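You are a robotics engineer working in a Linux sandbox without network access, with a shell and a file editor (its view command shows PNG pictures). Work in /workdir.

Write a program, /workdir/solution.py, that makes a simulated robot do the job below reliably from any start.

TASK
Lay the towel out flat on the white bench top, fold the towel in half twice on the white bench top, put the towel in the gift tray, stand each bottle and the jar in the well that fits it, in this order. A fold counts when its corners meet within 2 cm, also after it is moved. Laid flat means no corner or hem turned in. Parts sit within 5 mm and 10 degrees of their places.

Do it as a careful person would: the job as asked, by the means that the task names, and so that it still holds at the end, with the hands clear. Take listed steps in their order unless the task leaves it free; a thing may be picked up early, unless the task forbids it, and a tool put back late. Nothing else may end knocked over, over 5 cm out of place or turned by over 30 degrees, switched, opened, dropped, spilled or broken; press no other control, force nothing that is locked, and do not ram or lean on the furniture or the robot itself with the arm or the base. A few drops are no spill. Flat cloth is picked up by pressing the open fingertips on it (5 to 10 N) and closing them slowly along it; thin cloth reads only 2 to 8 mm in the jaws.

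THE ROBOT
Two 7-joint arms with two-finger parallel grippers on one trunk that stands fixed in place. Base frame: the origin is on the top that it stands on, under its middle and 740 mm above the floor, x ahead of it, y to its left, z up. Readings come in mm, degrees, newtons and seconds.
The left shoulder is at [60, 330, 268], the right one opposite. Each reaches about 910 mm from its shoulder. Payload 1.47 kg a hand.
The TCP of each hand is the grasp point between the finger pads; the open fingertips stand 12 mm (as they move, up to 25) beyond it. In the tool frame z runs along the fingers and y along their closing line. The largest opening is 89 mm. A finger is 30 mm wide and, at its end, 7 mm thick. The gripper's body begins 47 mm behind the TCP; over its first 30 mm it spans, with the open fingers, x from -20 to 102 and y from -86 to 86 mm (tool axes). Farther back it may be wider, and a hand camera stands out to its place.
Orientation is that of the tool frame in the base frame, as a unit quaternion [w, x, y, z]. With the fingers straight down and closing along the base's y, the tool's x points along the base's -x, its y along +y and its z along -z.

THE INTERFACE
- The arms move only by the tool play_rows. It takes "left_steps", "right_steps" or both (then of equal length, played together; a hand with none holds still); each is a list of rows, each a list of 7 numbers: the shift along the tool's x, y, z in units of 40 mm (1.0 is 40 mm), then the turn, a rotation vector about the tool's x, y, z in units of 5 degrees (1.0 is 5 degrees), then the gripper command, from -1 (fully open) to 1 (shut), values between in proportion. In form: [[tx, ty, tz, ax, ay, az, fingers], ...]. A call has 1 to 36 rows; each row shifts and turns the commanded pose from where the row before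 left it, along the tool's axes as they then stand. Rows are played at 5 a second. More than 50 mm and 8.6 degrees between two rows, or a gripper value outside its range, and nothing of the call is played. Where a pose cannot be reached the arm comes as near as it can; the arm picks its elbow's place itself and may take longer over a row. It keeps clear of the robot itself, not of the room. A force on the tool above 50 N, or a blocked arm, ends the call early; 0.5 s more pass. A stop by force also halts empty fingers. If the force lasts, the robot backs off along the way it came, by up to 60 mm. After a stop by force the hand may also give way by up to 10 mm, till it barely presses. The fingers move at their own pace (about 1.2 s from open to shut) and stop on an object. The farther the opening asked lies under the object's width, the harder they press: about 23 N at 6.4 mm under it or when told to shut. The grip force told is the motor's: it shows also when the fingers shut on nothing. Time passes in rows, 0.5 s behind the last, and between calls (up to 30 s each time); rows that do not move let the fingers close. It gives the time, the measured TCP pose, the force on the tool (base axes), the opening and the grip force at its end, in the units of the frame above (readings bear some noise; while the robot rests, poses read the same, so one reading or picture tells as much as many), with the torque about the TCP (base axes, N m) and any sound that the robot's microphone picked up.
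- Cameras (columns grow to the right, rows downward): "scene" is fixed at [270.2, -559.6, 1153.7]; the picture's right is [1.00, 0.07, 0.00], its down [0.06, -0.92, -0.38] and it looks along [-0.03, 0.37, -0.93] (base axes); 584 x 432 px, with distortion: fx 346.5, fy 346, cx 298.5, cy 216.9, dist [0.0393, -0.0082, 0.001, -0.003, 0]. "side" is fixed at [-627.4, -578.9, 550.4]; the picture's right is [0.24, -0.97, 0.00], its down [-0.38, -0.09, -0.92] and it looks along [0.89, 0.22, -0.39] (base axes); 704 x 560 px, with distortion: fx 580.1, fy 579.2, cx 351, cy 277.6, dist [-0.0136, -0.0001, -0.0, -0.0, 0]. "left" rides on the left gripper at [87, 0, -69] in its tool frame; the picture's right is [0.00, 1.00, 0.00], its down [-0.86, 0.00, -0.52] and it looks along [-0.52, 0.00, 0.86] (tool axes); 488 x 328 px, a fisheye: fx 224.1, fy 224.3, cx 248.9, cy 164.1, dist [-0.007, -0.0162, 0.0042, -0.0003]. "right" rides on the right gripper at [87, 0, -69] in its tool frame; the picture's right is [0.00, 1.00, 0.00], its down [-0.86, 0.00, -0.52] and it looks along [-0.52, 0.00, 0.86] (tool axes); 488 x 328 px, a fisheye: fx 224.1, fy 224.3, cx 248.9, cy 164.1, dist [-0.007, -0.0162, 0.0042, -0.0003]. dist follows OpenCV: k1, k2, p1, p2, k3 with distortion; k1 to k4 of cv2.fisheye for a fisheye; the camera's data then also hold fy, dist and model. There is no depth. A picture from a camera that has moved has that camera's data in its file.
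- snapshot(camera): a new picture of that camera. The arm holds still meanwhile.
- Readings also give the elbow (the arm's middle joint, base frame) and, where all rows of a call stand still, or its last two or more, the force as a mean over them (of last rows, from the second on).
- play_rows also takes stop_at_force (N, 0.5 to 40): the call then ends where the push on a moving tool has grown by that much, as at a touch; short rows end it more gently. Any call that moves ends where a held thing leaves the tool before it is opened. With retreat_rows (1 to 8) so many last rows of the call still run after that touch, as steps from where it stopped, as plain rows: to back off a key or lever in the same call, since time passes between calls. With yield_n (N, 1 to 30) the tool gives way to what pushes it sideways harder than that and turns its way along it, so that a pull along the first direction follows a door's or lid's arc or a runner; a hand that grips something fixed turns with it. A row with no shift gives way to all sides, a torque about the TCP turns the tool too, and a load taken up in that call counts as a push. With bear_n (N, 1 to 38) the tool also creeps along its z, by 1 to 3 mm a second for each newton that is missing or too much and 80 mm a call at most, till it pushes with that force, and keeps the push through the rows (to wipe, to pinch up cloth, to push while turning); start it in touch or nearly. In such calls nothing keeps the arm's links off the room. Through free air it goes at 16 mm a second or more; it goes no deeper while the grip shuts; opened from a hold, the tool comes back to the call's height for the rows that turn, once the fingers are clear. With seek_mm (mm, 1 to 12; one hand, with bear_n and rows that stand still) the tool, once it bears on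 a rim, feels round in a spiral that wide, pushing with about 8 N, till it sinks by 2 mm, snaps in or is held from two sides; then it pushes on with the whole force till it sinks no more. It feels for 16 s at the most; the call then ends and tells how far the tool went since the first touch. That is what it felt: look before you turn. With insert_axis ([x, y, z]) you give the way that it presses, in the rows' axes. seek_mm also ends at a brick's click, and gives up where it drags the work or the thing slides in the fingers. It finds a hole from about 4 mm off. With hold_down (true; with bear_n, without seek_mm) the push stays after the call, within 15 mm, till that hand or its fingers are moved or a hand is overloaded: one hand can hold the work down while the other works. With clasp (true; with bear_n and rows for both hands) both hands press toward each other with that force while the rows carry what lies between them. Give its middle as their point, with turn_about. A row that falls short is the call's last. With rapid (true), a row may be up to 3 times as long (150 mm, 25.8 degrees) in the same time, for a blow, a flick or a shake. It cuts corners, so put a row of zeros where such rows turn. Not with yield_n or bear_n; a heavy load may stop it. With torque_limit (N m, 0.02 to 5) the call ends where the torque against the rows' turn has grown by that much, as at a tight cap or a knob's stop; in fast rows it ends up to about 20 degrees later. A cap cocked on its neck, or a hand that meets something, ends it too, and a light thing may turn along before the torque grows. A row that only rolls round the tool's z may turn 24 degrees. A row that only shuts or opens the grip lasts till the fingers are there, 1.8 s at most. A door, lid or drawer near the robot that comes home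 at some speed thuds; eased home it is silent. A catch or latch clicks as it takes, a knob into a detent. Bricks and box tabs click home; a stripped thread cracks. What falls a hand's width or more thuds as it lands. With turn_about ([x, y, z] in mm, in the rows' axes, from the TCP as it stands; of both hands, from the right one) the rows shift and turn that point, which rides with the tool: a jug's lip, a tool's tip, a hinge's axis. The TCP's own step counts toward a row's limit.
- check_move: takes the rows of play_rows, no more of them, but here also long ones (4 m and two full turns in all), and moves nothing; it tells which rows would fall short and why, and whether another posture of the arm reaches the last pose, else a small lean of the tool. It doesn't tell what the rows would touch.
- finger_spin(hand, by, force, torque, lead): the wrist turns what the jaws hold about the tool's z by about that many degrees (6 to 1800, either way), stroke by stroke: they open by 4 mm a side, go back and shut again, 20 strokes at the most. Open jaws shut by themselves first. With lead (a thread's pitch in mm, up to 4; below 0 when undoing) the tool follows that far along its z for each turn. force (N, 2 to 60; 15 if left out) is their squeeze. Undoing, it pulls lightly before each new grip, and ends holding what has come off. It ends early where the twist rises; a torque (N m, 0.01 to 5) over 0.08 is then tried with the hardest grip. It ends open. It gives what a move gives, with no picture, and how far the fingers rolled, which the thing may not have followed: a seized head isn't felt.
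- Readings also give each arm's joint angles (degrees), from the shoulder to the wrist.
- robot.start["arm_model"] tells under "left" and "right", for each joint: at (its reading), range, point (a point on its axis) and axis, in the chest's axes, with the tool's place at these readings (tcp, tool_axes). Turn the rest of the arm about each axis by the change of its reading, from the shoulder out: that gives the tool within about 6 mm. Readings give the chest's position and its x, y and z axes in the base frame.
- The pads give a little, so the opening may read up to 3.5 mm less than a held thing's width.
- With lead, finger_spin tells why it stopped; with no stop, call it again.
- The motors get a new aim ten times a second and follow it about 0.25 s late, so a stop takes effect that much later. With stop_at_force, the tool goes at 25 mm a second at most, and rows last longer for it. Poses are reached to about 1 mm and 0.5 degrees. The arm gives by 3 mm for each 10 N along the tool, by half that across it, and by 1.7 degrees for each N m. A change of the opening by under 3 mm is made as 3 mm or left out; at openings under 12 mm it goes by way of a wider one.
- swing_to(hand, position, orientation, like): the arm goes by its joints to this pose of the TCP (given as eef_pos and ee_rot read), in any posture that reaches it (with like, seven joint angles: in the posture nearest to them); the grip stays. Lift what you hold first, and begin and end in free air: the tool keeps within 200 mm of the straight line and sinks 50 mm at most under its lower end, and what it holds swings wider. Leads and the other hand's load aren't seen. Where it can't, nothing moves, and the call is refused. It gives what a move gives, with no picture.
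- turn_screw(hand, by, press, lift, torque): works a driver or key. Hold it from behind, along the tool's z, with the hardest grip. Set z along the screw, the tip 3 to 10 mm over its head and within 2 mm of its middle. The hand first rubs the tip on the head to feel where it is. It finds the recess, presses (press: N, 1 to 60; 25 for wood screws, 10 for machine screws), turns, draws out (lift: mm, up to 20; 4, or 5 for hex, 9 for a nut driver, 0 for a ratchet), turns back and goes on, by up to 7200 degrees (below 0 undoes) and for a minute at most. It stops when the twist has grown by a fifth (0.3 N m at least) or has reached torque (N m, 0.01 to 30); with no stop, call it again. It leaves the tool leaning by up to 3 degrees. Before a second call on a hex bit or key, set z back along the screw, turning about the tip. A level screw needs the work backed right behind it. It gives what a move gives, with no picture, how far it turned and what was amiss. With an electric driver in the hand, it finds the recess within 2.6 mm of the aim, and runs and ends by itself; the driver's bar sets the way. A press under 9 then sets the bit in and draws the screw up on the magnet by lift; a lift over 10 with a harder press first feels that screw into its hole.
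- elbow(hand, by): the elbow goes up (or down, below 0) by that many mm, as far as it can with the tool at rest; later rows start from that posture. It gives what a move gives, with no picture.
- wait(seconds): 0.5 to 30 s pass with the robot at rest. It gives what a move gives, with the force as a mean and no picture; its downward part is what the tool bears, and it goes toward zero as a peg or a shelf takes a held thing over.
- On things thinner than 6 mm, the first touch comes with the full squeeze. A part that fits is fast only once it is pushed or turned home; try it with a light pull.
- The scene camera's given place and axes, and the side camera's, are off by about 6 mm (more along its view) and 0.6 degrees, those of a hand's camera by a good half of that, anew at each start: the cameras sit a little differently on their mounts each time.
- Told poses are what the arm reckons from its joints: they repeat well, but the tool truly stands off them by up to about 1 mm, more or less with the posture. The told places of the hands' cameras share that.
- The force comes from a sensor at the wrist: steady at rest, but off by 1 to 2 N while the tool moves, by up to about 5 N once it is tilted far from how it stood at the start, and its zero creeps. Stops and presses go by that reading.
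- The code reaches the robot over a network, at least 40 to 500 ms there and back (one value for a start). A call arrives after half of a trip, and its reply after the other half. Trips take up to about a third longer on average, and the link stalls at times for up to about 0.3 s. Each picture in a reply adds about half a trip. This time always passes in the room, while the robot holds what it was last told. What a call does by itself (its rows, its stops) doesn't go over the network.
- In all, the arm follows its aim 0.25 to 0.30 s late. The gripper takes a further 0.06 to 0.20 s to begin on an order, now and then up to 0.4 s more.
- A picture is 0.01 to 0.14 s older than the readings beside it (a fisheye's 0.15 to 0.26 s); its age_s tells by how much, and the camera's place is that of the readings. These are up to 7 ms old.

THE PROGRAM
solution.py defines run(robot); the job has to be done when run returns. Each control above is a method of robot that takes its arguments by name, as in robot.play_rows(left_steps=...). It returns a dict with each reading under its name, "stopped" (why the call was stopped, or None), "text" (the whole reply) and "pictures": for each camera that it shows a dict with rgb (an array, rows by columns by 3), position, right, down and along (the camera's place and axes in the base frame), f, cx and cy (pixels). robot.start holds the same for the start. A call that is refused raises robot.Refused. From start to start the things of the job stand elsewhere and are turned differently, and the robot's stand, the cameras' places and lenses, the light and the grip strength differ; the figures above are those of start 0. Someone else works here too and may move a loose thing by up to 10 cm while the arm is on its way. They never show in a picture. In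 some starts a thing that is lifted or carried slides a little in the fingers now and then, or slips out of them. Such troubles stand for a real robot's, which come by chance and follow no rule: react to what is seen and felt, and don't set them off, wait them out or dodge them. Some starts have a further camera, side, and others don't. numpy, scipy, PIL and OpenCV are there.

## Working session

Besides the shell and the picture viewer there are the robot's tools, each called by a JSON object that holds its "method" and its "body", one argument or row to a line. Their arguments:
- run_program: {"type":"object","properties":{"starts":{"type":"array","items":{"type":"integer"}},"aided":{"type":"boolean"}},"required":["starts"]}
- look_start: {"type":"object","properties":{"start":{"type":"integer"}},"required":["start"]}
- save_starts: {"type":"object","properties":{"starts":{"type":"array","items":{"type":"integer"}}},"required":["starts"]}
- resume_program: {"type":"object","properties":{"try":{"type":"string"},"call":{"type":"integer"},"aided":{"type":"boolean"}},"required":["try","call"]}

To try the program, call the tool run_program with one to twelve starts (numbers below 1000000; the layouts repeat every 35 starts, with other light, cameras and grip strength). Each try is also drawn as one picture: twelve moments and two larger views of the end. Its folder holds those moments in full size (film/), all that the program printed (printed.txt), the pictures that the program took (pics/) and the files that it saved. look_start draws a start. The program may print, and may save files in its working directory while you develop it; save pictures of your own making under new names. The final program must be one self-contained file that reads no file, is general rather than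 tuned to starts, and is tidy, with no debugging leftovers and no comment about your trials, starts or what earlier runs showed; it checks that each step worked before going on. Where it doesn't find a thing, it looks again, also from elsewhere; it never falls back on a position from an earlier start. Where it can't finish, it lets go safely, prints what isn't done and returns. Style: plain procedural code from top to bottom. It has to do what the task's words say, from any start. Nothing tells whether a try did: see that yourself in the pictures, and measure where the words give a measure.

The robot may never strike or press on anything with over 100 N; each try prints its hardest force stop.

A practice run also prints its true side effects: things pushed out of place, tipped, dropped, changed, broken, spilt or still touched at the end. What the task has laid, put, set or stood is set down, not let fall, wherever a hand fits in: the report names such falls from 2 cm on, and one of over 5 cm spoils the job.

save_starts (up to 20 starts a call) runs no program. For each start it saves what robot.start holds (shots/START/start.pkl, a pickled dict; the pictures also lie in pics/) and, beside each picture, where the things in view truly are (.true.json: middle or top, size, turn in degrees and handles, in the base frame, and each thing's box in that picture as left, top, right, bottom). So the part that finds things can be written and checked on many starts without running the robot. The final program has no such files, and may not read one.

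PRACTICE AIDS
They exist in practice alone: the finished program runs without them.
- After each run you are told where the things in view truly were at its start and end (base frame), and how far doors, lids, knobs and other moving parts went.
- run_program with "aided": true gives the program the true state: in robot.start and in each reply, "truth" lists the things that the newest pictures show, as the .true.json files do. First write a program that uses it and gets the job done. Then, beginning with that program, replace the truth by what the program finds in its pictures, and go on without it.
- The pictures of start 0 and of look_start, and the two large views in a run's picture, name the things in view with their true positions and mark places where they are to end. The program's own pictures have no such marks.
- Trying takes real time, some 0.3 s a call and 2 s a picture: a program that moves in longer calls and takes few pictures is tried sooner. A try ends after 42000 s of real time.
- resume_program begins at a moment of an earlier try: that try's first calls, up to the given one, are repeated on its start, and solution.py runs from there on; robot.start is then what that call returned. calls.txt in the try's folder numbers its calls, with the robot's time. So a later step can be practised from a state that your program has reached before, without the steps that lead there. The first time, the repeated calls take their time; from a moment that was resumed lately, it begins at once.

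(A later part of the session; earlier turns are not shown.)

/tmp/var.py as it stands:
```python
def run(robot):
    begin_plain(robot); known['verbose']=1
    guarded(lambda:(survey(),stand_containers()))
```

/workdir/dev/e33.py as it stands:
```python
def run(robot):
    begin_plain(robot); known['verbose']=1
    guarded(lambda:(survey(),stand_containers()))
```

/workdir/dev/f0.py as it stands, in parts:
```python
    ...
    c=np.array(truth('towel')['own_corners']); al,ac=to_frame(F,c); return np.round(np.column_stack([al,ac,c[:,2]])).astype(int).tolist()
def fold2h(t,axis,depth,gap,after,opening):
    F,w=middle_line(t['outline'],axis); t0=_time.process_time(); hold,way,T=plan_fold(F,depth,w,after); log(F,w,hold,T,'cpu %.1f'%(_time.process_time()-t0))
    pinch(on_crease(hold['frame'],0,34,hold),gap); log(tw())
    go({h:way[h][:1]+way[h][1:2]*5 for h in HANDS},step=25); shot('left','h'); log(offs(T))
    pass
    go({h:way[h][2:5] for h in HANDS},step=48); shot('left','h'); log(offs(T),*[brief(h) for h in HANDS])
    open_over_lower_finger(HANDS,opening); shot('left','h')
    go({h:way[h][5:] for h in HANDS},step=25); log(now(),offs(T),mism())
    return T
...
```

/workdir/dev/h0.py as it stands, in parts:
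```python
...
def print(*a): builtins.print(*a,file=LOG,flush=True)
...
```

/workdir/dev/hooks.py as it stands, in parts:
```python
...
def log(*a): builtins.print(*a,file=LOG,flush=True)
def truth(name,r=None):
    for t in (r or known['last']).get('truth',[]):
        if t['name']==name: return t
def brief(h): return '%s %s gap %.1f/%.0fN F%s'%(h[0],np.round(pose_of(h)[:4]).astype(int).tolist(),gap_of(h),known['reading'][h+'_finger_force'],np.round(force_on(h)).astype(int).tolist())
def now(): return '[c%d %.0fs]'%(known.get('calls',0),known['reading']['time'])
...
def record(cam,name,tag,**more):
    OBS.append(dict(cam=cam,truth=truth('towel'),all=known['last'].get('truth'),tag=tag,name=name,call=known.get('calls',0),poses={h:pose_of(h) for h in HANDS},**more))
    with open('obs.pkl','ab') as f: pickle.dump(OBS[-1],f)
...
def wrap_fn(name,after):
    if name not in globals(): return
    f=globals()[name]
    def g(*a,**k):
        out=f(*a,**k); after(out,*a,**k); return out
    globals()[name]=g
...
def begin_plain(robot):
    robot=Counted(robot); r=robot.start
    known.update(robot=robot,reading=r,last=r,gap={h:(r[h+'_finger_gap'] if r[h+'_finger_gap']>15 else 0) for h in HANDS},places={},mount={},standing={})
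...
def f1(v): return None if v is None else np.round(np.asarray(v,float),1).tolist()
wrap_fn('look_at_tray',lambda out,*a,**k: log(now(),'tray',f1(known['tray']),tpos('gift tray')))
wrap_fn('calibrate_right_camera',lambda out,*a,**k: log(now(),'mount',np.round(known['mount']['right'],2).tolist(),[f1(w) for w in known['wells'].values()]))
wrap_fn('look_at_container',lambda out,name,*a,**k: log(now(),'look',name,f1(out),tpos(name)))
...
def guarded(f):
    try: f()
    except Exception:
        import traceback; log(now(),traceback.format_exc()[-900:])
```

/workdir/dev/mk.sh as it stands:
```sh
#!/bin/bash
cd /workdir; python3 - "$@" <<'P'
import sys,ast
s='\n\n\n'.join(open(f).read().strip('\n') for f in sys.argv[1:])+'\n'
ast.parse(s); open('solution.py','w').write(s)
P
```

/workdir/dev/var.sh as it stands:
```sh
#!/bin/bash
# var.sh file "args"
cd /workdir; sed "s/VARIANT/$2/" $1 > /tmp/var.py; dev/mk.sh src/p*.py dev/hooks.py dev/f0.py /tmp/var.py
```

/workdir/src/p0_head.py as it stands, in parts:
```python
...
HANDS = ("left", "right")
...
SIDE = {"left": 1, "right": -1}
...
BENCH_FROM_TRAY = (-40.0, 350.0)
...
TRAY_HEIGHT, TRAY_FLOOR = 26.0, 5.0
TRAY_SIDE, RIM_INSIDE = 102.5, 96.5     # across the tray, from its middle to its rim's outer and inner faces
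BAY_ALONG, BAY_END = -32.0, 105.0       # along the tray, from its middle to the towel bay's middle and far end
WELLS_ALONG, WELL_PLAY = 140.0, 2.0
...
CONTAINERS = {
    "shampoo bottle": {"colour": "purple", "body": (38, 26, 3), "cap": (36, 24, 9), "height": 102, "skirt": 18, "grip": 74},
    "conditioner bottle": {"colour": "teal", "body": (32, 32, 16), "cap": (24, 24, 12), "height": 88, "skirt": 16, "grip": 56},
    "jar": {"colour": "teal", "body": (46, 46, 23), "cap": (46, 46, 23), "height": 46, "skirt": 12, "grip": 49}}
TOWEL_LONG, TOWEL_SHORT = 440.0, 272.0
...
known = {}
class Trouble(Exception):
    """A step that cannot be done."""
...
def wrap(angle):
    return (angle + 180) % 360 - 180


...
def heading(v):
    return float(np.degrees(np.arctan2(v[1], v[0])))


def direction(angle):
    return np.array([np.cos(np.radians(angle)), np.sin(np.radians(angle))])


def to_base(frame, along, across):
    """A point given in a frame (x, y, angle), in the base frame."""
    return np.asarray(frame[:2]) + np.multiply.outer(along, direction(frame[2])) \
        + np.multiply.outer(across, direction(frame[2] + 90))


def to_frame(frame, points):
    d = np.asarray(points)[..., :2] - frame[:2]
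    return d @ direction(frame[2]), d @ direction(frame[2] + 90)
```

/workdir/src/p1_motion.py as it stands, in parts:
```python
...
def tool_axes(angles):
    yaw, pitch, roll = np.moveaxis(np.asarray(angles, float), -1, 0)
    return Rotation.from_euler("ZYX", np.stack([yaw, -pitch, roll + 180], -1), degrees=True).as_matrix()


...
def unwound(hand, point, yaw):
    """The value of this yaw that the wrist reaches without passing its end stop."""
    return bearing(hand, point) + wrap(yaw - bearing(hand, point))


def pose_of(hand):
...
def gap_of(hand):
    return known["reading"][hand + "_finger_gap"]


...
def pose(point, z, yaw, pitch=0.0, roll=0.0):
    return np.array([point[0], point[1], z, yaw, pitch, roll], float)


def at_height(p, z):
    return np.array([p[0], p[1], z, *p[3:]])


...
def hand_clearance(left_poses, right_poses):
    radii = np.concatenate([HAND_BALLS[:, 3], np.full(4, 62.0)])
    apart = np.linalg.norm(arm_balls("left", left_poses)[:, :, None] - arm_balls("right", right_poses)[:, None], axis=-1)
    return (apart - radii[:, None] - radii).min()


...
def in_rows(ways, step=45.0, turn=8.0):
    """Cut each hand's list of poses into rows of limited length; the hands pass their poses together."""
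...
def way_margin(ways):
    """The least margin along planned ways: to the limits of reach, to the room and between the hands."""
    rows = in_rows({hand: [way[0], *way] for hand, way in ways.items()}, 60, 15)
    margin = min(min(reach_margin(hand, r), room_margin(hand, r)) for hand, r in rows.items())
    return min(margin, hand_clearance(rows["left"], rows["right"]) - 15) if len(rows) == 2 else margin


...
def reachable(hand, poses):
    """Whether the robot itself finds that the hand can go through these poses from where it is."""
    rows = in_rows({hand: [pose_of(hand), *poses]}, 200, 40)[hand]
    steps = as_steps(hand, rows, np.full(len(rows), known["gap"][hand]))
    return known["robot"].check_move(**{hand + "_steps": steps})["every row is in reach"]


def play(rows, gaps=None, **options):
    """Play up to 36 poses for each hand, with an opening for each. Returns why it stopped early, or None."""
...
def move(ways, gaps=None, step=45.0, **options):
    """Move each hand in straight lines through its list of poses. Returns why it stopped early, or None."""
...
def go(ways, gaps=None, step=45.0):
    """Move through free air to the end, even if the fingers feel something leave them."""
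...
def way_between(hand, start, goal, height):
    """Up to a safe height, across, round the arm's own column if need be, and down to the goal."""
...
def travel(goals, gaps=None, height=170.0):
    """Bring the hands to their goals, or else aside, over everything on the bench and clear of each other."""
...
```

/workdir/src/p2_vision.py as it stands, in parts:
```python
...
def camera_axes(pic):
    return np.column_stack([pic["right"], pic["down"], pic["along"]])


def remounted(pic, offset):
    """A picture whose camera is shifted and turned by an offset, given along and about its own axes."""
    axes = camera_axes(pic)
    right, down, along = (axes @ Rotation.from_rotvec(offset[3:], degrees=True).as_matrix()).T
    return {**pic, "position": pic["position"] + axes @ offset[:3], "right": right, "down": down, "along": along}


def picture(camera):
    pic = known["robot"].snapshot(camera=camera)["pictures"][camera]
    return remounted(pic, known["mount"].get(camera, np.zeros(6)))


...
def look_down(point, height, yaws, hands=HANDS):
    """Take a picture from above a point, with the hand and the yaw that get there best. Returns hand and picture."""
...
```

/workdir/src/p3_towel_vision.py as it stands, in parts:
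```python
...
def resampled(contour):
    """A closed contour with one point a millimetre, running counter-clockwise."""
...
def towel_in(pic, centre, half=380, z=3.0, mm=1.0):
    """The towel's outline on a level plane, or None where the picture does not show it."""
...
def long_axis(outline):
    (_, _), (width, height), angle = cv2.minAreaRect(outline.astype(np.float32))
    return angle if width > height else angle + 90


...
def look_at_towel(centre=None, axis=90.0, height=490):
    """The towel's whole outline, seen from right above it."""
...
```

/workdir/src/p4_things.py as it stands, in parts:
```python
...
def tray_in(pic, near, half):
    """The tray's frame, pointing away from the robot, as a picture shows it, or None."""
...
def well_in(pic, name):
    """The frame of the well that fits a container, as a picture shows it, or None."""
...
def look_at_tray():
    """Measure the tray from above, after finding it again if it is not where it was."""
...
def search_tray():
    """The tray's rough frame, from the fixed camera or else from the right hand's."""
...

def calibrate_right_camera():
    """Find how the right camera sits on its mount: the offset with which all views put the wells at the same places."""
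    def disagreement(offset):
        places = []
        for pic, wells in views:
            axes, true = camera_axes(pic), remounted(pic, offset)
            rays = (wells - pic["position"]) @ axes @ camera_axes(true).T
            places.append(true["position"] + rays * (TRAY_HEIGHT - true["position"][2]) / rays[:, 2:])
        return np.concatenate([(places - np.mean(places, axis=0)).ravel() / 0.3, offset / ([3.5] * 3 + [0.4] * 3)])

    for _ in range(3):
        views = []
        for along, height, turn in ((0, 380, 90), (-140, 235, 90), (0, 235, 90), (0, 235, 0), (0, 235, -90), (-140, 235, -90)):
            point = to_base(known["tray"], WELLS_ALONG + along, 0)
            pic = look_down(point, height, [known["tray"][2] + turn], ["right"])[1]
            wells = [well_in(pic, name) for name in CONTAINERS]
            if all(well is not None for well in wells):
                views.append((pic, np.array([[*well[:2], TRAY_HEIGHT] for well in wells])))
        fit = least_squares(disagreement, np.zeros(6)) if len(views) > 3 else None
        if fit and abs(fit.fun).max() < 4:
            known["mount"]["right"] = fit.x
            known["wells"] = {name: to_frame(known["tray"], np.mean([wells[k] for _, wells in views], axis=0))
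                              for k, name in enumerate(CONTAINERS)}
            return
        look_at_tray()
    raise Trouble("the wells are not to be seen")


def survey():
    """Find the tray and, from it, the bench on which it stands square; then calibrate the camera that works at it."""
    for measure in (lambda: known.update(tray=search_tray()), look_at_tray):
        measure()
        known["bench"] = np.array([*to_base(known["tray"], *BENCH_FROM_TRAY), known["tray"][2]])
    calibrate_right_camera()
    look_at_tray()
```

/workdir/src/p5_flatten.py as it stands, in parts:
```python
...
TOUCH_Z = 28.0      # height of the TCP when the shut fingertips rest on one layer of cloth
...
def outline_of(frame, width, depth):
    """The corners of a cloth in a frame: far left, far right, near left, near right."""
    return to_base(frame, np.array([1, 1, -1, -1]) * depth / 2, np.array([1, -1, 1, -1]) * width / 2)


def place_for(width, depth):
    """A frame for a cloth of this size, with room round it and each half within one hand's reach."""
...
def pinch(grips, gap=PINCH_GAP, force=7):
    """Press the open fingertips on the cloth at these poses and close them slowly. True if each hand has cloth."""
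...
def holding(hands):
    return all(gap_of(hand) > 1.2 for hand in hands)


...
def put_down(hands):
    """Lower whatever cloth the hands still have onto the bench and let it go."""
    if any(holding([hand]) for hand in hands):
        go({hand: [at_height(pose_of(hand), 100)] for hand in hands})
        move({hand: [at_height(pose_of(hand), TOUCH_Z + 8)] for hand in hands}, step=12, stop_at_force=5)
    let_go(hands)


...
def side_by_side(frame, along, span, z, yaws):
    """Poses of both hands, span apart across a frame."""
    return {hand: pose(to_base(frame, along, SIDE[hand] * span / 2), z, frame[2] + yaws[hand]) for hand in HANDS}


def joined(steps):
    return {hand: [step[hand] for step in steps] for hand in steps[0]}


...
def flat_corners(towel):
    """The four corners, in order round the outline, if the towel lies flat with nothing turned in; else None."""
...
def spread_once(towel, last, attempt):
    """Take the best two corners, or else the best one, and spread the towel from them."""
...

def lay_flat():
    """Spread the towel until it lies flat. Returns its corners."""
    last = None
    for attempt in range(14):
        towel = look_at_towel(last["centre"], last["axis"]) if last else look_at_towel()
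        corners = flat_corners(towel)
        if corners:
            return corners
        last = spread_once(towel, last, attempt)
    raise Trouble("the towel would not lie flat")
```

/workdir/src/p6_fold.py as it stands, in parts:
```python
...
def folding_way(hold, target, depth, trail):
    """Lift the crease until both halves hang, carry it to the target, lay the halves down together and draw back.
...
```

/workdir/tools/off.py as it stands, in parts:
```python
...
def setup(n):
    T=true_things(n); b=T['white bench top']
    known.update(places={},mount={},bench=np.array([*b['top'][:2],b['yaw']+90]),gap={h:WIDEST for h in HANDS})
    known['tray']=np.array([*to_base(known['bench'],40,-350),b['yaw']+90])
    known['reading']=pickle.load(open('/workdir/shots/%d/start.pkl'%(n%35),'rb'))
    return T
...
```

{"method": "run_program", "body": {
  "starts": [4],
  "aided": true
}}

```text
start 4: the program ran to its end; ended at 74 s after 46 calls; force stops 0; side effects: none; picture: runs/056_start4/film.png
truly, at the start (base frame, mm): towel middle [363.0, 371.0, 19.0], its own corners [[389.0, 316.0, 3.0], [444.0, 416.0, 3.0], [225.0, 452.0, 3.0], [351.0, 237.0, 4.0]], 33% lying open; white bench top top [320.0, 150.0, 0.0], turned -90.0 degrees; tray top [328.0, -200.0, 5.0], turned -90.0 degrees; round conditioner bottle middle [426.0, -450.0, 44.0], turned 12.0 degrees; small shampoo bottle middle [576.0, -286.0, 51.0], turned 63.0 degrees; small mask jar middle [82.0, -226.0, 23.0], turned -134.0 degrees; gift tray middle [360.0, -200.0, 13.0], turned -90.0 degrees
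truly, at the end (base frame, mm): towel middle [363.0, 371.0, 19.0], its own corners [[389.0, 316.0, 3.0], [444.0, 416.0, 3.0], [225.0, 452.0, 3.0], [351.0, 237.0, 4.0]], 33% lying open; white bench top top [320.0, 150.0, 0.0], turned -90.0 degrees; tray top [328.0, -200.0, 5.0], turned -90.0 degrees; round conditioner bottle middle [426.0, -450.0, 44.0], turned 12.0 degrees; small shampoo bottle middle [576.0, -286.0, 51.0], turned 63.0 degrees; small mask jar middle [82.0, -226.0, 23.0], turned -134.0 degrees; gift tray middle [360.0, -200.0, 13.0], turned -90.0 degrees
```

```bash
cd /workdir && cut -c1-200 $(ls -d runs/* | tail -1)/log.txt
```

```text
[c3 6s] tray [364.2, -197.3, -0.1] ([360.0, -200.0, 13.0], -90.0, 0)
[c15 23s] mount [-1.65, -0.77, 5.4, -0.18, 0.06, -0.16] [[138.1, 4.0], [138.0, 65.8], [137.7, -67.6]]
[c17 25s] tray [361.2, -199.5, 0.3] ([360.0, -200.0, 13.0], -90.0, 0)
[c19 27s] tray [360.7, -199.1, 0.2] ([360.0, -200.0, 13.0], -90.0, 0)
[c22 31s] look shampoo bottle [575.4, -285.3, 61.9] ([576.0, -286.0, 51.0], 63.0, 0)
[c25 34s] look conditioner bottle [426.1, -450.2, -0.1] ([426.0, -450.0, 44.0], 12.0, 0)
[c28 38s] look jar [81.9, -226.1, 0.4] ([82.0, -226.0, 23.0], -134.0, 0)
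[c30 42s] look shampoo bottle [575.4, -285.3, 60.6] ([576.0, -286.0, 51.0], 63.0, 0)
[c32 46s] NOT reachable every row is in reach
[c34 52s] NOT reachable every row is in reach
[c36 56s] NOT reachable every row is in reach
[c38 59s] NOT reachable every row is in reach
[c40 61s] NOT reachable every row is in reach
[c42 64s] NOT reachable every row is in reach
[c44 72s] NOT reachable every row is in reach
[c46 74s] NOT reachable every row is in reach
[c46 74s] Traceback (most recent call last):
  File "solution.py", line 1340, in guarded
    try: f()
         ~^^
  File "solution.py", line 1395, in <lambda>
    guarded(lambda:(survey(),stand_containers()))
                             ~~~~~~~~~~~~~~~~^^
  File "solution.py", line 1264, in stand_containers
    held = take_container(name)
  File "solution.py", line 1301, in g
    out=f(*a,**k); after(out,*a,**k); return out
  File "solution.py", line 1184, in take_container
    raise Trouble(f"the {name} is out of reach")
<run_path>.Trouble: the shampoo bottle is out of reach
```

```bash
cd /workdir && python3 - <<'E'
s=open('src/p1_motion.py').read()
s=s.replace('''return known["robot"].check_move(**{hand + "_steps": steps})["every row is in reach"]''','''return "every row is in reach" in known["robot"].check_move(**{hand + "_steps": steps})["text"]''')
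open('src/p1_motion.py','w').write(s)
s=open('src/p4_things.py').read()
a=s.index('def calibrate_right_camera')
s=s[:a]+'''def calibrate_right_camera():
    """Find how the right camera sits on its mount: the offset with which all views put the wells at the same places.

    Returns these places.
    """
    def places(offset):
        found = []
        for pic, wells in views:
            true = remounted(pic, offset)
            rays = (wells - pic["position"]) @ camera_axes(pic) @ camera_axes(true).T
            found.append(true["position"] + rays * (TRAY_HEIGHT - true["position"][2]) / rays[:, 2:])
        return np.array(found)

    def disagreement(offset):
        spread = places(offset) - places(offset).mean(0)
        return np.concatenate([spread.ravel() / 0.3, offset / ([3.5] * 3 + [0.4] * 3)])

    for _ in range(3):
        views = []
        for along, height, turn in (0, 380, 90), (-140, 235, 90), (0, 235, 90), (0, 235, 0), (0, 235, -90), (-140, 235, -90):
            point = to_base(known["tray"], WELLS_ALONG + along, 0)
            pic = look_down(point, height, [known["tray"][2] + turn], ["right"])[1]
            wells = [well_in(pic, name) for name in CONTAINERS]
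            if all(well is not None for well in wells):
                views.append((pic, np.array([[*well[:2], TRAY_HEIGHT] for well in wells])))
        fit = least_squares(disagreement, np.zeros(6)) if len(views) > 3 else None
        if fit and abs(fit.fun).max() < 6:
            known["mount"]["right"] = fit.x
            return places(fit.x).mean(0)
        look_at_tray()
    raise Trouble("the wells are not to be seen")


def survey():
    """Find the tray, its wells and the bench on which it stands square."""
    known["tray"] = search_tray()
    known["bench"] = np.array([*to_base(known["tray"], *BENCH_FROM_TRAY), known["tray"][2]])
    look_at_tray()
    wells = calibrate_right_camera()
    look_at_tray()
    known["wells"] = {name: to_frame(known["tray"], well) for name, well in zip(CONTAINERS, wells)}
'''
open('src/p4_things.py','w').write(s)
s=open('dev/hooks.py').read()
s=s.replace("[f1(w) for w in known['wells'].values()]","f1(out[:,:2])"); open('dev/hooks.py','w').write(s)
E
dev/var.sh dev/e33.py ""
```

```text
(no output)
```

{"method": "run_program", "body": {
  "starts": [4],
  "aided": true
}}

```text
start 4: the program ran to its end; ended at 145 s after 85 calls; force stops 0; side effects: none; picture: runs/057_start4/film.png
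truly, at the start (base frame, mm): towel middle [363.0, 371.0, 19.0], its own corners [[389.0, 316.0, 3.0], [444.0, 416.0, 3.0], [225.0, 452.0, 3.0], [351.0, 237.0, 4.0]], 33% lying open; white bench top top [320.0, 150.0, 0.0], turned -90.0 degrees; tray top [328.0, -200.0, 5.0], turned -90.0 degrees; round conditioner bottle middle [426.0, -450.0, 44.0], turned 12.0 degrees; small shampoo bottle middle [576.0, -286.0, 51.0], turned 63.0 degrees; small mask jar middle [82.0, -226.0, 23.0], turned -134.0 degrees; gift tray middle [360.0, -200.0, 13.0], turned -90.0 degrees
truly, at the end (base frame, mm): towel middle [363.0, 371.0, 19.0], its own corners [[389.0, 316.0, 3.0], [444.0, 416.0, 3.0], [225.0, 452.0, 3.0], [351.0, 237.0, 4.0]], 33% lying open; white bench top top [320.0, 150.0, 0.0], turned -90.0 degrees; tray top [328.0, -200.0, 5.0], turned -90.0 degrees; round conditioner bottle middle [500.0, -133.0, 49.0], turned 117.0 degrees; small shampoo bottle middle [500.0, -194.0, 56.0], turned 92.0 degrees; small mask jar middle [501.0, -262.0, 28.0], turned 61.0 degrees; gift tray middle [360.0, -200.0, 13.0], turned -90.0 degrees
```

```bash
cd /workdir && cut -c1-200 $(ls -d runs/* | tail -1)/log.txt
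```

```text
[c3 6s] tray [364.5, -197.3, -0.0] ([360.0, -200.0, 13.0], -90.0, 0)
[c15 23s] mount [-1.99, -0.69, 6.01, -0.15, 0.06, -0.16] [[500.2, -193.4], [500.1, -133.4], [500.0, -263.1]]
[c17 25s] tray [360.9, -199.1, 0.1] ([360.0, -200.0, 13.0], -90.0, 0)
[c19 27s] tray [361.4, -199.2, 0.1] ([360.0, -200.0, 13.0], -90.0, 0)
[c22 30s] look shampoo bottle [576.2, -284.8, 61.7] ([576.0, -286.0, 51.0], 63.0, 0)
[c25 33s] look conditioner bottle [426.5, -449.9, -0.1] ([426.0, -450.0, 44.0], 12.0, 0)
[c28 37s] look jar [81.5, -225.6, 0.0] ([82.0, -226.0, 23.0], -134.0, 0)
[c30 42s] look shampoo bottle [576.6, -284.9, 60.6] ([576.0, -286.0, 51.0], 63.0, 0)
[c36 52s]   fingers r [576, -286, 74, 60] gap 42.4/0N F[0, 0, 0] z 73.9
[c38 56s] take shampoo bottle ([576.4, -285.4, 73.9, 60.4, 0.0, -0.2], 26, 90.1) r [576, -285, 194, 60] gap 25.3/20N F[0, 0, -1]
[c40 58s] well shampoo bottle [500.0, -194.0, 90.1] [500.7, -193.4, 90.1] ([501.0, -248.0, 171.0], 92.0, 0)
[c43 64s]   fingers r [500, -194, 79, 90] gap 25.3/21N F[0, 0, 0] z 78.9
[c47 69s] look shampoo bottle [500.4, -194.1, 93.6] ([500.0, -195.0, 56.0], 92.0, 0)
[c49 72s] look conditioner bottle [426.6, -450.1, 0.0] ([426.0, -450.0, 44.0], 12.0, 0)
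[c55 82s]   fingers r [427, -450, 56, -15] gap 48.1/0N F[0, 0, 0] z 56.3
[c57 86s] take conditioner bottle ([426.2, -449.7, 55.9, -14.8, 0.2, -0.1], 32, 90.1) r [427, -450, 176, -15] gap 30.8/20N F[0, 0, -1]
[c59 90s] well conditioner bottle [499.5, -133.6, 90.1] [500.6, -133.5, 90.1] ([501.0, -190.0, 165.0], 117.0, 0)
[c62 96s]   fingers r [500, -134, 61, 90] gap 30.8/19N F[0, 0, 0] z 60.8
[c66 102s] look conditioner bottle [500.4, -134.0, -0.2] ([500.0, -134.0, 49.0], 117.0, 0)
[c68 105s] look jar [82.2, -225.4, 0.0] ([82.0, -226.0, 23.0], -134.0, 0)
[c74 116s]   fingers r [83, -224, 56, 75] gap 62.3/0N F[0, 0, 0] z 55.7
[c76 127s] take jar ([83.0, -223.8, 55.6, 74.7, -23.7, 0.1], 46, 270.1) r [298, -224, 176, 75] gap 46.0/21N F[0, 0, -1]
[c78 133s] well jar [500.6, -263.8, 90.1] [500.5, -263.2, 90.1] ([500.0, -262.0, 142.0], 61.0, 0)
[c81 139s]   fingers r [501, -264, 61, -90] gap 46.0/21N F[0, -1, 0] z 60.8
[c85 144s] look jar [501.1, -261.6, -0.0] ([501.0, -262.0, 28.0], 61.0, 0)
```

```bash
cd /workdir; cat > /tmp/t3.py <<'E'
exec(open('/workdir/tools/off.py').read())
def parts(ways):
    rows = in_rows({hand: [way[0], *way] for hand, way in ways.items()}, 60, 15)
    return np.int32([f(h,rows[h]) for h in HANDS for f in (reach_margin,room_margin)]+[hand_clearance(rows['left'],rows['right'])-15])
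for n in (9,34,13,21):
    setup(n); tr=known['tray']; print(n,np.int32(tr),'flat at',place_for(TOWEL_LONG,TOWEL_SHORT))
    for a in (-60,-30,0,30,60,80):
        T=np.array([*to_base(tr,a,290),tr[2]]); s=''
        for t in (-1,1):
            best=None
            for cams in ((90,-90),(-90,-90),(90,90),(-90,90)):
              for sp in (0,8,16):
                hold={'frame':T,'span':397,'splay':sp,'yaws':{h:unwound(h,to_base(T,0,SIDE[h]*200),T[2]+y)-T[2] for h,y in zip(HANDS,cams)}}
                p=parts({h:w[1:] for h,w in folding_way(hold,T,272,t).items()})
                if best is None or p.min()>best[0].min()+2: best=(p,cams,sp)
            s+='  t%+d %s %s %d'%(t,*best)
        print('   ',a,s)
E
python3 /tmp/t3.py
```

```text
9 [ 607 -382   45] flat at [400. -40.  30.]
    -60   t-1 [ 26  27  47 134 196] (-90, -90) 16  t+1 [ 38 -23 153 254 194] (90, -90) 16
    -30   t-1 [105  50  70 104 168] (-90, -90) 0  t+1 [ 35  -7 144 224 205] (-90, -90) 16
    0   t-1 [105  74  44  74 171] (-90, -90) 0  t+1 [ 32   2 136 194 217] (-90, -90) 16
    30   t-1 [105  44  18  44 173] (-90, -90) 0  t+1 [ 11  10  97 164 183] (90, -90) 8
    60   t-1 [105  14  -8  14 170] (-90, -90) 0  t+1 [ 65  36  92 134 192] (-90, -90) 8
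    80   t-1 [105  -5 -26  -5 162] (-90, -90) 0  t+1 [ 64  42  88 114 198] (-90, -90) 8
34 [ 537 -311   45] flat at [400.  40.  45.]
    -60   t-1 [105  -6 105 134 188] (-90, -90) 0  t+1 [105 -20  64 105 118] (-90, -90) 0
    -30   t-1 [105   2 105 104 192] (-90, -90) 0  t+1 [105 -19  58 115 138] (-90, -90) 0
    0   t-1 [105   7  85  74 195] (-90, -90) 0  t+1 [105 -19  53 128 154] (-90, -90) 0
    30   t-1 [105  20  57  44 198] (-90, -90) 0  t+1 [105 -19  50 144 164] (-90, -90) 0
    60   t-1 [105  14  29  14 199] (-90, -90) 0  t+1 [  4 -20  44 134 173] (90, -90) 0
    80   t-1 [105  -5  10  -5 200] (-90, -90) 0  t+1 [ -6 -18  39 114 179] (90, -90) 0
13 [ 360 -150    0] flat at [440. 240.   0.]
    -60   t-1 [104   0  94  74 257] (90, -90) 0  t+1 [-321 -118  -26  -35  216] (90, -90) 0
    -30   t-1 [104  29 104 103 257] (90, -90) 0  t+1 [-306  -89  -12  -10  251] (90, -90) 0
    0   t-1 [104  59 105  74 257] (90, -90) 0  t+1 [-280  -23  -73   59  233] (90, -90) 16
    30   t-1 [104  44  90  44 257] (90, -90) 0  t+1 [-205   -1  -75   81  300] (90, -90) 16
    60   t-1 [104  14  63  14 257] (90, -90) 0  t+1 [-126   23  -77  102  329] (90, -90) 16
    80   t-1 [ 99  -5  44  -5 257] (90, -90) 0  t+1 [-71  40 -77 114 329] (90, -90) 16
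21 [ 260 -500    0] flat at [400.   0.   0.]
    -60   t-1 [ 38 -34  36 -34 217] (90, -90) 0  t+1 [ -88  -81 -186  -13   13] (90, -90) 16
    -30   t-1 [ 65  -5  94  -5 285] (90, -90) 16  t+1 [ -70  -74 -195   -6   44] (90, -90) 16
    0   t-1 [ 77  24 119   7 303] (90, -90) 16  t+1 [ -51  -58 -195    3   63] (90, -90) 16
    30   t-1 [ 88  44 145  26 314] (90, -90) 16  t+1 [ -53  -39 -182    6  123] (90, -90) 16
    60   t-1 [ 81  14 105  14 244] (90, -90) 0  t+1 [ -58  -16 -152   14  184] (90, -90) 16
    80   t-1 [ 87  -5 105  -5 245] (90, -90) 0  t+1 [ -62    0 -138   23  218] (90, -90) 16
```

```bash
cd /workdir && cat > src/p6_fold.py <<'E'
# ---------------------------------------------------------------- the first fold
# The towel is lifted by its long middle line and laid down as a strip, open side toward the robot. The strip's right
# end comes to rest on the tray's rim, where a finger fits under it for the second fold.

CREASE_INSET = 20.0     # how far inside the cloth's edge a hand takes the crease
TILT = 35.0
OVERHANG = 15.0         # how far the strip's end is to stand out beyond the rim's inner face


def measure_towel(towel):
    """A towel's outline, corrected by a view from the opposite side, which cancels the camera's offset on its mount."""
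    yaws = [pose_of(towel["hand"])[3] + 180 + turn for turn in (0, 20, -20)]
    pic = look_down(towel["centre"], towel["picture"]["position"][2], yaws, [towel["hand"]])[1]
    other = towel_in(pic, towel["centre"])
    if other is None or np.linalg.norm(other["centre"] - towel["centre"]) > 25:
        return None
    return towel["outline"] + ((other["centre"] - towel["centre"]) / 2 if other["whole"] else 0)


def middle_line(outline):
    """The frame and the length of the line that joins the middles of the towel's short edges."""
    axis, ends = long_axis(outline), []
    for end in (1, -1):
        corners = [outline[(outline @ (end * direction(axis) + direction(axis + side))).argmax()] for side in (90, -90)]
        ends.append(outline[np.linalg.norm(outline - np.mean(corners, axis=0), axis=1).argmin()])
    return np.array([*np.mean(ends, axis=0), heading(ends[0] - ends[1]) - 90]), np.linalg.norm(ends[0] - ends[1])


def on_crease(frame, along, z, hold, tilt=0.0):
    """Poses of both hands on a line across a frame: wrists splayed apart, fingers tilted toward the far side."""
    poses = side_by_side(frame, along - 25 * np.sin(np.radians(tilt)), hold["span"], z, hold["yaws"])
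    for hand in HANDS:
        sense = np.sin(np.radians(hold["yaws"][hand]))
        poses[hand][4:] = -hold["splay"] * SIDE[hand] * sense, -tilt * sense
        poses[hand][:2] += SIDE[hand] * 25 * np.sin(np.radians(hold["splay"])) * direction(frame[2] + 90)
    return poses


def drawn_back(p, distance, upward=0.0):
    """A pose moved back along its fingers, and along its closing line toward the upper finger."""
    axes = tool_axes(p[3:])
    return np.array([*(p[:3] - distance * axes[:, 2] + upward * np.sign(axes[2, 1]) * axes[:, 1]), *p[3:]])


def crease_holds(frame, span):
    """The ways in which two hands can take the ends of the line across a frame's middle."""
    for flip, cameras, splay in itertools.product((0, 180), ((90, -90), (-90, -90), (90, 90)), (0, 8, 16)):
        turned = np.array([*frame[:2], wrap(frame[2] + flip)])
        if abs(turned[2]) < 115:
            yaws = {hand: unwound(hand, to_base(turned, 0, SIDE[hand] * span / 2), turned[2] + yaw) - turned[2]
                    for hand, yaw in zip(HANDS, cameras)}
            yield {"frame": turned, "span": span, "splay": splay, "yaws": yaws}


def folding_way(hold, target):
    """Lift the crease until both halves hang, carry it to the target, lay the halves down together and draw back.

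    The hems first sweep the bench almost level, which turns them all the same way. The hands' tilt takes up the
    length by which the upper half would otherwise overhang the lower. The right hand stays higher by the rim.
    """
    half = TOWEL_SHORT / 2
    steps = ((half + 50, half + 54, 10), (half + 50, half + 34, 24), (half - 30, half - 14, 24), (25, 48, 24),
             (0, TOUCH_Z + 7, 24))
    down = []
    for back, z, higher in steps:
        down.append(on_crease(target, half / 2 - back - 20, z, hold, -TILT))
        down[-1]["right"][2] += higher
    clear = {hand: drawn_back(p, 50, 10) for hand, p in down[-1].items()}
    return joined([on_crease(hold["frame"], 0, half + 65, hold), *down, clear, on_crease(target, half / 2, 160, hold)])


def plan_first_fold(outline):
    """The hold and the way that fold a flat towel onto the rim, or None if the hands cannot do it from there."""
    frame, length = middle_line(outline)
    tray, plans = known["tray"], []
    for hold in crease_holds(frame, length - 2 * CREASE_INSET):
        taking = way_margin(joined([on_crease(hold["frame"], 0, z, hold) for z in (TOUCH_Z, 130)]))
        for along in range(-60, 61, 15) if taking > 0 else ():
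            target = np.array([*to_base(tray, along, RIM_INSIDE - OVERHANG - 16 + length / 2), tray[2]])
            way = folding_way(hold, target)
            margin = min(taking, way_margin(way))
            plans.append((min(margin, 20) - hold["splay"] / 3 - abs(along + 30) / 15, margin, hold, way))
    best = max(plans, key=lambda plan: plan[0], default=None)
    return best[2:] if best and best[1] > 0 else None


def open_over_lower_finger(hands, gap):
    """Open tilted hands so that the lower finger stays where it is."""
    parts = np.array([0.3, 0.6, 1, 1, 1])
    play({hand: np.array([drawn_back(pose_of(hand), 0, part * (gap - gap_of(hand)) / 2) for part in parts]) for hand in hands},
         {hand: gap_of(hand) + parts * (gap - gap_of(hand)) for hand in hands})


def look_from_right(point, height, z):
    """The towel's outline at the height z, seen by the right hand from above a point, as (along, across) the tray."""
    pic = look_down(point, height, [known["tray"][2]], ["right"])[1]
    towel = towel_in(pic, point, 450, z)
    return pic, np.empty((0, 2)) if towel is None else np.column_stack(to_frame(known["tray"], towel["outline"]))


def strip_is_even(outline):
    """Whether an outline, in the tray's frame, is that of a towel whose long edges lie on each other."""
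    if not len(outline) or abs(np.ptp(outline[:, 1]) - TOWEL_LONG) > 35:
        return False
    stations = outline[:, 1].max() - np.arange(20, 300, 20)
    widths = [np.ptp(outline[abs(outline[:, 1] - station) < 3, 0]) for station in stations]
    return TOWEL_SHORT / 2 - 12 < min(widths) and max(widths) < TOWEL_SHORT / 2 + 11


def fold_first(hold, way):
    """Fold the flat towel into a strip. Returns how far along the tray it lies, or None if it came out wrong."""
    if not pinch(on_crease(hold["frame"], 0, TOUCH_Z + 6, hold), 50):
        return put_down(HANDS)
    go({hand: way[hand][:2] + way[hand][2:3] * 4 for hand in HANDS}, step=28)
    go({hand: way[hand][3:6] for hand in HANDS}, step=48)
    open_over_lower_finger(HANDS, 24)
    go({hand: way[hand][6:] for hand in HANDS}, step=25)
    middle = (way["left"][-1][:2] + way["right"][-1][:2]) / 2 - TOWEL_SHORT / 4 * direction(known["tray"][2])
    outline = look_from_right(middle, 400, 6.0)[1]
    return outline[:, 0].mean() if strip_is_even(outline) else None
E
cat > src/p7_packet.py <<'E'
# ---------------------------------------------------------------- the second fold

def jaws_at(along, across, z, tilt, gap=8.0, finger=0):
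    """The right hand's pose with its fingers tilted toward the tray's left and their tip at a point in the tray's frame.

    The tip is the middle between the fingertips, or with finger -1 the lower fingertip.
    """
    tray, lean = known["tray"], np.radians(tilt)
    length = np.sqrt(55 ** 2 - (gap / 2 - 8.5) ** 2) - 29.7
    across = across - length * np.sin(lean) - finger * gap / 2 * np.cos(lean)
    return pose(to_base(tray, along, across), z + length * np.cos(lean) - finger * gap / 2 * np.sin(lean), tray[2], 0, tilt)


def press_and_slide(start, end, force=4):
    """Rest the right hand's open fingertips on the cloth and slide it, turning it too, from one frame to another."""
    grip = pose(start, 130, unwound("right", start, start[2]))
    travel({"right": grip}, {"right": 80}, 150)
    go({"right": [at_height(grip, 60)]})
    move({"right": [at_height(grip, 15)]}, step=10, stop_at_force=2)
    play({"right": np.tile(pose_of("right"), (3, 1))}, bear_n=force)
    goal = pose_of("right") + [*(end[:2] - start[:2]), 0, wrap(end[2] - start[2]), 0, 0]
    move({"right": [goal, goal]}, step=8, bear_n=force)
    go({"right": [at_height(pose_of("right"), 70), at_height(pose_of("right"), 150)]}, step=25)


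def end_on_rim(along):
    """Slide the strip until its end stands out just enough from the rim. Returns the end's outline there, or None."""
    for _ in range(5):
        pic, outline = look_from_right(to_base(known["tray"], along, RIM_INSIDE - 10), 300, TRAY_HEIGHT + 6)
        frame = tray_in(pic, known["tray"][:2], 300)
        if frame is None or np.linalg.norm(frame[:2] - known["tray"][:2]) > 30 or not len(outline):
            return None
        outline = np.column_stack(to_frame(frame, to_base(known["tray"], *outline.T)))
        known["tray"] = frame
        end = outline[outline[:, 1] < RIM_INSIDE + 10]
        if len(end) < 100:
            return None
        along = (end[:, 0].min() + end[:, 0].max()) / 2
        excess = RIM_INSIDE - np.median(end[abs(end[:, 0] - along) < 20, 1]) - OVERHANG
        if abs(excess) < 3.5:
            return end
        press_and_slide(*(np.array([*to_base(frame, along, 260 + shift), frame[2] + 90]) for shift in (0, excess)))
    return None


def take_end(along):
    """Bring one finger under the strip's end, lift it a little and close the other on it. True if both layers are held."""
    def lower_tip(beyond_rim, z, gap=40.0):
        return jaws_at(along, RIM_INSIDE + beyond_rim, z, 52, gap, -1)

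    travel({"right": lower_tip(-70, 140)}, {"right": 40})
    go({"right": [lower_tip(-50, 45)]}, step=30)
    go({"right": [lower_tip(-35, 13), lower_tip(-35, 13)]}, step=12)
    go({"right": [lower_tip(*tip) for tip in ((-8, 13), (-3, 20), (-3, 31), (1, 34))]}, step=8)
    gaps = np.concatenate([np.linspace(40, 0, 7), np.zeros(2)])
    play({"right": np.array([lower_tip(1, 34, max(gap, 8)) for gap in gaps[:-1]])}, {"right": gaps[1:]})
    if gap_of("right") > 3.4:
        return True
    open_over_lower_finger(["right"], 30)
    go({"right": [lower_tip(-50, 40), lower_tip(-70, 140)]}, step=20)
    return False


def landing_way(along, across, tilt):
    """The way down that lays the strip's held end at a point in the tray's frame, and the way out from under it."""
    down = [jaws_at(along, across - back, z, -lean) for back, z, lean in
            ((190, 205, 0), (100, 125, 10), (45, 70, tilt), (15, 38, tilt), (0, 24, tilt))]
    out = [drawn_back(down[-1], 20, -2), drawn_back(down[-1], 45, -2)]
    return down, out + [jaws_at(along, across, 130, 0)]


def plan_landing(along, far_end):
    """How near to the tray the strip's far end has to be drawn for the hand to reach it, and the hand's tilt there."""
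    options = [(across, tilt) for across in np.arange(far_end, 345, -15) for tilt in (40, 30)]
    return max(options, key=lambda option: 20 * min(way_margin({"right": sum(landing_way(along, *option), [])}), 12)
               + option[0] + 6 * option[1])


def fold_second(along):
    """Turn the strip's right end over onto its left end. Returns the packet's rough middle, or None if that failed."""
    for _ in range(3):
        end = end_on_rim(along)
        if end is None:
            return None
        along = (end[:, 0].min() + end[:, 0].max()) / 2
        if take_end(along):
            break
    else:
        return None
    corner = end[end.sum(1).argmin()] - [along, RIM_INSIDE + 1]
    far_end, tilt = plan_landing(along, RIM_INSIDE + TOWEL_LONG - 30)
    lift = [jaws_at(along, RIM_INSIDE + 15, 70, 25), jaws_at(along, min(RIM_INSIDE + 50, far_end - 300), 125, 5)]
    go({"right": lift + [jaws_at(along, far_end - back, 205, 0) for back in (315, 264, 230, 230)]}, step=25)
    towel = towel_in(picture("right"), to_base(known["tray"], along, far_end - 60), 200, 6.0)
    if towel is None or not holding(["right"]):
        return put_down(["right"])
    outline = np.column_stack(to_frame(known["tray"], towel["outline"]))
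    outline = outline[outline[:, 1] > outline[:, 1].max() - 40]
    tip = outline[(outline @ [-1, 1]).argmax()] + corner * [-1, 1] + [0, LEAD]
    down, out = landing_way(*tip, tilt)
    go({"right": down[:2]}, step=25)
    go({"right": down[2:]}, step=15)
    open_over_lower_finger(["right"], 20)
    go({"right": out[:2]}, step=12)
    go({"right": out[2:]}, step=30)
    return to_base(known["tray"], tip[0], tip[1] - TOWEL_LONG / 4)


# ---------------------------------------------------------------- putting the towel in the tray

LEAD = 7.0              # by how much the upper half is laid beyond the lower, to make up for the bend
GATHER_INSET = 42.0     # how far from the hems the packet is gathered
GATHER_GAP = 80.0


def look_at_packet(point, toward, z):
    """The frame, length and width of the twice folded towel near a point, or None if it is not a neat packet.

    The frame points to the end that lies in the direction toward.
    """
    for _ in range(3):
        pic = look_down(point, 330, [toward + turn for turn in (90, -90)], ["right"])[1]
        towel = towel_in(pic, point, 330, z)
        if towel is None or towel["whole"] and np.linalg.norm(towel["centre"] - point) < 40:
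            break
        point = towel["centre"]
    if towel is None:
        return None
    angle = toward + wrap(2 * (long_axis(towel["outline"]) - toward)) / 2
    centre, sides, _ = cv2.minAreaRect(towel["outline"].astype(np.float32))
    length, width = max(sides), min(sides)
    neat = abs(length - TOWEL_LONG / 2) < 12 and abs(width - TOWEL_SHORT / 2 - 5) < 13 and towel["area"] > 0.85 * length * width
    return (np.array([*centre, angle]), length, width) if neat else None


def gather(grip):
    """Press the open fingertips on several layers of cloth and close them slowly. True if all layers are held."""
    travel({"right": at_height(grip, 130)}, {"right": GATHER_GAP}, 130)
    go({"right": [at_height(grip, 60)]})
    move({"right": [grip]}, step=10)
    openings = np.concatenate([np.full(4, GATHER_GAP), np.linspace(GATHER_GAP, 0, 14), np.zeros(2)])
    play({"right": np.tile(pose_of("right"), (len(openings), 1))}, {"right": openings}, bear_n=7)
    return gap_of("right") > 14


def smooth_out():
    """Spread the fingers again, pressing lightly, which flattens what they gathered, and lift them."""
    openings = np.concatenate([np.zeros(3), np.linspace(gap_of("right"), GATHER_GAP - 4, 12), np.full(2, GATHER_GAP - 4)])
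    play({"right": np.tile(pose_of("right"), (len(openings), 1))}, {"right": openings}, bear_n=5)
    go({"right": [at_height(pose_of("right"), 150)]}, step=20)


def carry_packet(frame, length):
    """Take the packet near its hems and draw it out in the tray, hems toward the wells. True if it was held to the end."""
    point = to_base(frame, length / 2 - GATHER_INSET, 0)
    if not gather(pose(point, 36, unwound("right", point, frame[2]))):
        smooth_out()
        return False
    held, hang = pose_of("right"), length - GATHER_INSET - 5
    back = np.array([*direction(frame[2] + 180), 0, 0, 0, 0])
    go({"right": [at_height(held + 5 * back, held[2] + 40), at_height(held + 50 * back, held[2] + hang + 20)]}, step=25)
    tray, last = known["tray"], BAY_ALONG + length / 2 - GATHER_INSET - 6
    way = [pose(to_base(tray, last - short, -2), held[2] + z, tray[2]) for short, z in
           ((hang - 20, hang + 20), (hang - 40, hang - 30), (hang / 2, hang / 2 - 5), (15, 25), (0, 10))]
    go({"right": way_between("right", pose_of("right"), way[0], 0) + way[:1] * 2}, step=30)
    go({"right": way[1:]}, step=20)
    kept = gap_of("right") > 10
    smooth_out()
    return kept


def centre_packet():
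    """Slide the packet to the middle of its bay. True if it lies there, neatly folded."""
    for _ in range(4):
        goal = np.array([*to_base(known["tray"], BAY_ALONG, 0), known["tray"][2]])
        packet = look_at_packet(goal[:2], goal[2], 20.0)
        if packet is None:
            return False
        if np.linalg.norm(packet[0][:2] - goal[:2]) < 3 and abs(wrap(packet[0][2] - goal[2])) < 4:
            break
        press_and_slide(packet[0], goal)
    return True
E
python3 - <<'E'
s=open('src/p5_flatten.py').read()
a=s.index('def lay_flat')
s=s[:a]+'''def lay_flat():
    """Spread the towel until it lies flat where both hands can fold it. Returns the plan for that fold."""
    last = None
    for attempt in range(14):
        towel = look_at_towel(last["centre"], last["axis"]) if last else look_at_towel()
        if flat_corners(towel) and plan_first_fold(towel["outline"]):
            outline = measure_towel(towel)
            plan = None if outline is None else plan_first_fold(outline)
            if plan:
                return plan
            last = None
        else:
            last = spread_once(towel, last, attempt)
    raise Trouble("the towel would not lie flat")
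'''
open('src/p5_flatten.py','w').write(s)
E
cat >> dev/hooks.py <<'E'
def tcorners():
    t=truth('towel')
    if not t: return None
    c=np.array(t['own_corners']); al,ac=to_frame(known['tray'],c); return np.round(np.column_stack([al,ac,c[:,2]])).astype(int).tolist()
def tspread():
    t=truth('towel')
    if not t: return None
    c=np.array(t['own_corners'])[:,:2]; return round(np.linalg.norm(c[:,None]-c,axis=-1).max())
def _even(out,o):
    if len(o):
        w=[np.ptp(o[abs(o[:,1]-s)<3,0]) for s in o[:,1].max()-np.arange(20,300,20) if (abs(o[:,1]-s)<3).any()]
        log(now(),'strip',out,'len %.0f w %.0f..%.0f'%(np.ptp(o[:,1]),min(w),max(w)),tcorners())
wrap_fn('strip_is_even',_even)
wrap_fn('look_from_right',lambda out,point,*a: record(out[0],'hand','top',centre=np.array(point)))
wrap_fn('plan_first_fold',lambda out,*a: log(now(),'plan1',out and (f1(out[0]['frame']),f1(list(out[0]['yaws'].values())),out[0]['splay'],f1(to_frame(known['tray'],out[1]['right'][-1]))),tcorners()))
wrap_fn('end_on_rim',lambda out,*a: log(now(),'end',None if out is None else f1(out[out.sum(1).argmin()]),f1(known['tray']),tcorners()))
wrap_fn('press_and_slide',lambda out,a,b,*r: log(now(),' slide',f1(b-a),tcorners()))
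wrap_fn('take_end',lambda out,*a: log(now(),'take_end',out,brief('right'),tcorners()))
wrap_fn('plan_landing',lambda out,*a: log(now(),'landing',f1(out)))
wrap_fn('fold_second',lambda out,*a: log(now(),'FOLD2',tcorners(),tspread()))
wrap_fn('gather',lambda out,*a: log(now(),'gather',out,brief('right'),tspread()))
wrap_fn('carry_packet',lambda out,*a: log(now(),'CARRY',out,tcorners(),tspread()))
def _packet(out,point,toward,z):
    pic=remounted(known['last']['pictures']['right'],known['mount']['right']); record(pic,'hand','top',centre=np.array(point)); t=towel_in(pic,point,330,z); tt=truth('towel')
    if t: r=cv2.minAreaRect(t['outline'].astype(np.float32)); log(now(),'packet',out is not None,f1(to_frame(known['tray'],np.array(r[0]))),f1(sorted(r[1])),'fill %.2f'%(t['area']/np.prod(r[1])),out and f1(out[0][2]),'true',tt and f1(to_frame(known['tray'],np.array(tt['centre']))),tspread())
wrap_fn('look_at_packet',_packet)
E
sed -i 's/^def fold2h/def _old_fold2h/' dev/f0.py
cat > dev/e34.py <<'E'
def job():
    survey()
    along=fold_first(*lay_flat())
    if along is None: return
    p=fold_second(along)
    if p is None: return
    pk=look_at_packet(p,known['tray'][2]+90,15.)
    if pk and carry_packet(*pk[:2]): log('CENTRE',centre_packet(),tcorners(),tspread())
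def run(robot):
    begin_plain(robot); guarded(job)
E
cat > /tmp/t6.py <<'E'
exec(open('/workdir/tools/off.py').read())
for n in (16,0,7,15,4,13,2,21,9,34):
    setup(n); F=place_for(TOWEL_LONG,TOWEL_SHORT); c=outline_of(F,437,270)[[0,1,3,2]]; t0=time.process_time()
    p=plan_first_fold(resampled(c)); s='%d %s flat %s'%(n,np.int32(known['tray']),np.int32(F))
    if p:
        al=to_frame(known['tray'],p[1]['right'][-1])[0]-68; L=plan_landing(al,RIM_INSIDE+TOWEL_LONG-30)
        lift=[jaws_at(al,RIM_INSIDE-70,140,52,40,-1),jaws_at(al,RIM_INSIDE-35,13,52,40,-1),jaws_at(al,L[0]-315,205,0)]
        lay=[pose(to_base(known['tray'],a,0),z,known['tray'][2]) for a,z in ((-122,230),(30,45))]
        s+=' yaws %s splay %d along %d m %d landing %s m %d take %d lay %d'%(np.int32(list(p[0]['yaws'].values())),p[0]['splay'],al,way_margin(p[1]),np.int32(L),way_margin({'right':sum(landing_way(al,*L),[])}),way_margin({'right':lift}),way_margin({'right':lay}))
    print(s,'%.1fs'%(time.process_time()-t0))
E
python3 /tmp/t6.py
```

```text
16 [ 360 -600    0] flat [440   0   0] yaws [ 89 -90] splay 0 along -30 m 45 landing [506  40] m 105 take 104 lay 104 0.2s
0 [ 360 -400    0] flat [440   0   0] yaws [ 89 -90] splay 0 along -30 m 30 landing [491  40] m 22 take 105 lay 51 0.2s
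7 [ 360 -300    0] flat [460 100   0] yaws [ 89 -90] splay 0 along -30 m 71 landing [401  40] m 13 take 105 lay 40 0.2s
15 [ 360 -250    0] flat [460 140   0] yaws [ 90 -90] splay 0 along -30 m 60 landing [401  30] m 13 take 105 lay 55 0.2s
4 [ 360 -200    0] flat [440 200   0] yaws [ 90 -89] splay 0 along -30 m 37 landing [356  30] m 8 take 105 lay 80 0.3s
13 [ 360 -150    0] flat [440 240   0] yaws [ 90 -90] splay 0 along -30 m 29 landing [356  30] m -37 take 105 lay 105 0.1s
2 [ 310 -550    0] flat [440   0   0] yaws [ 89 -90] splay 0 along -30 m 47 landing [506  40] m 100 take 81 lay 104 0.1s
21 [ 260 -500    0] flat [400   0   0] yaws [ 89 -90] splay 0 along 30 m 20 landing [506  40] m 82 take 91 lay 34 0.1s
9 [ 607 -382   45] flat [400 -40  30] yaws [-90 -90] splay 0 along -29 m 48 landing [431  40] m 12 take 12 lay 104 0.1s
34 [ 537 -311   45] flat [400  40  45] yaws [-90 -90] splay 0 along 29 m 25 landing [416  40] m 13 take 68 lay 104 0.0s
```

```bash
cd /workdir && sed -i 's/for tilt in (40, 30)\]/for tilt in (40, 30, 20)]/' src/p7_packet.py && python3 /tmp/t6.py | grep -E "^(4|13) " ; dev/var.sh dev/e34.py ""
```

```text
4 [ 360 -200    0] flat [440 200   0] yaws [ 90 -89] splay 0 along -30 m 37 landing [401  20] m 16 take 105 lay 80 0.2s
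13 [ 360 -150    0] flat [440 240   0] yaws [ 90 -90] splay 0 along -30 m 29 landing [356  20] m 11 take 105 lay 105 0.2s
```

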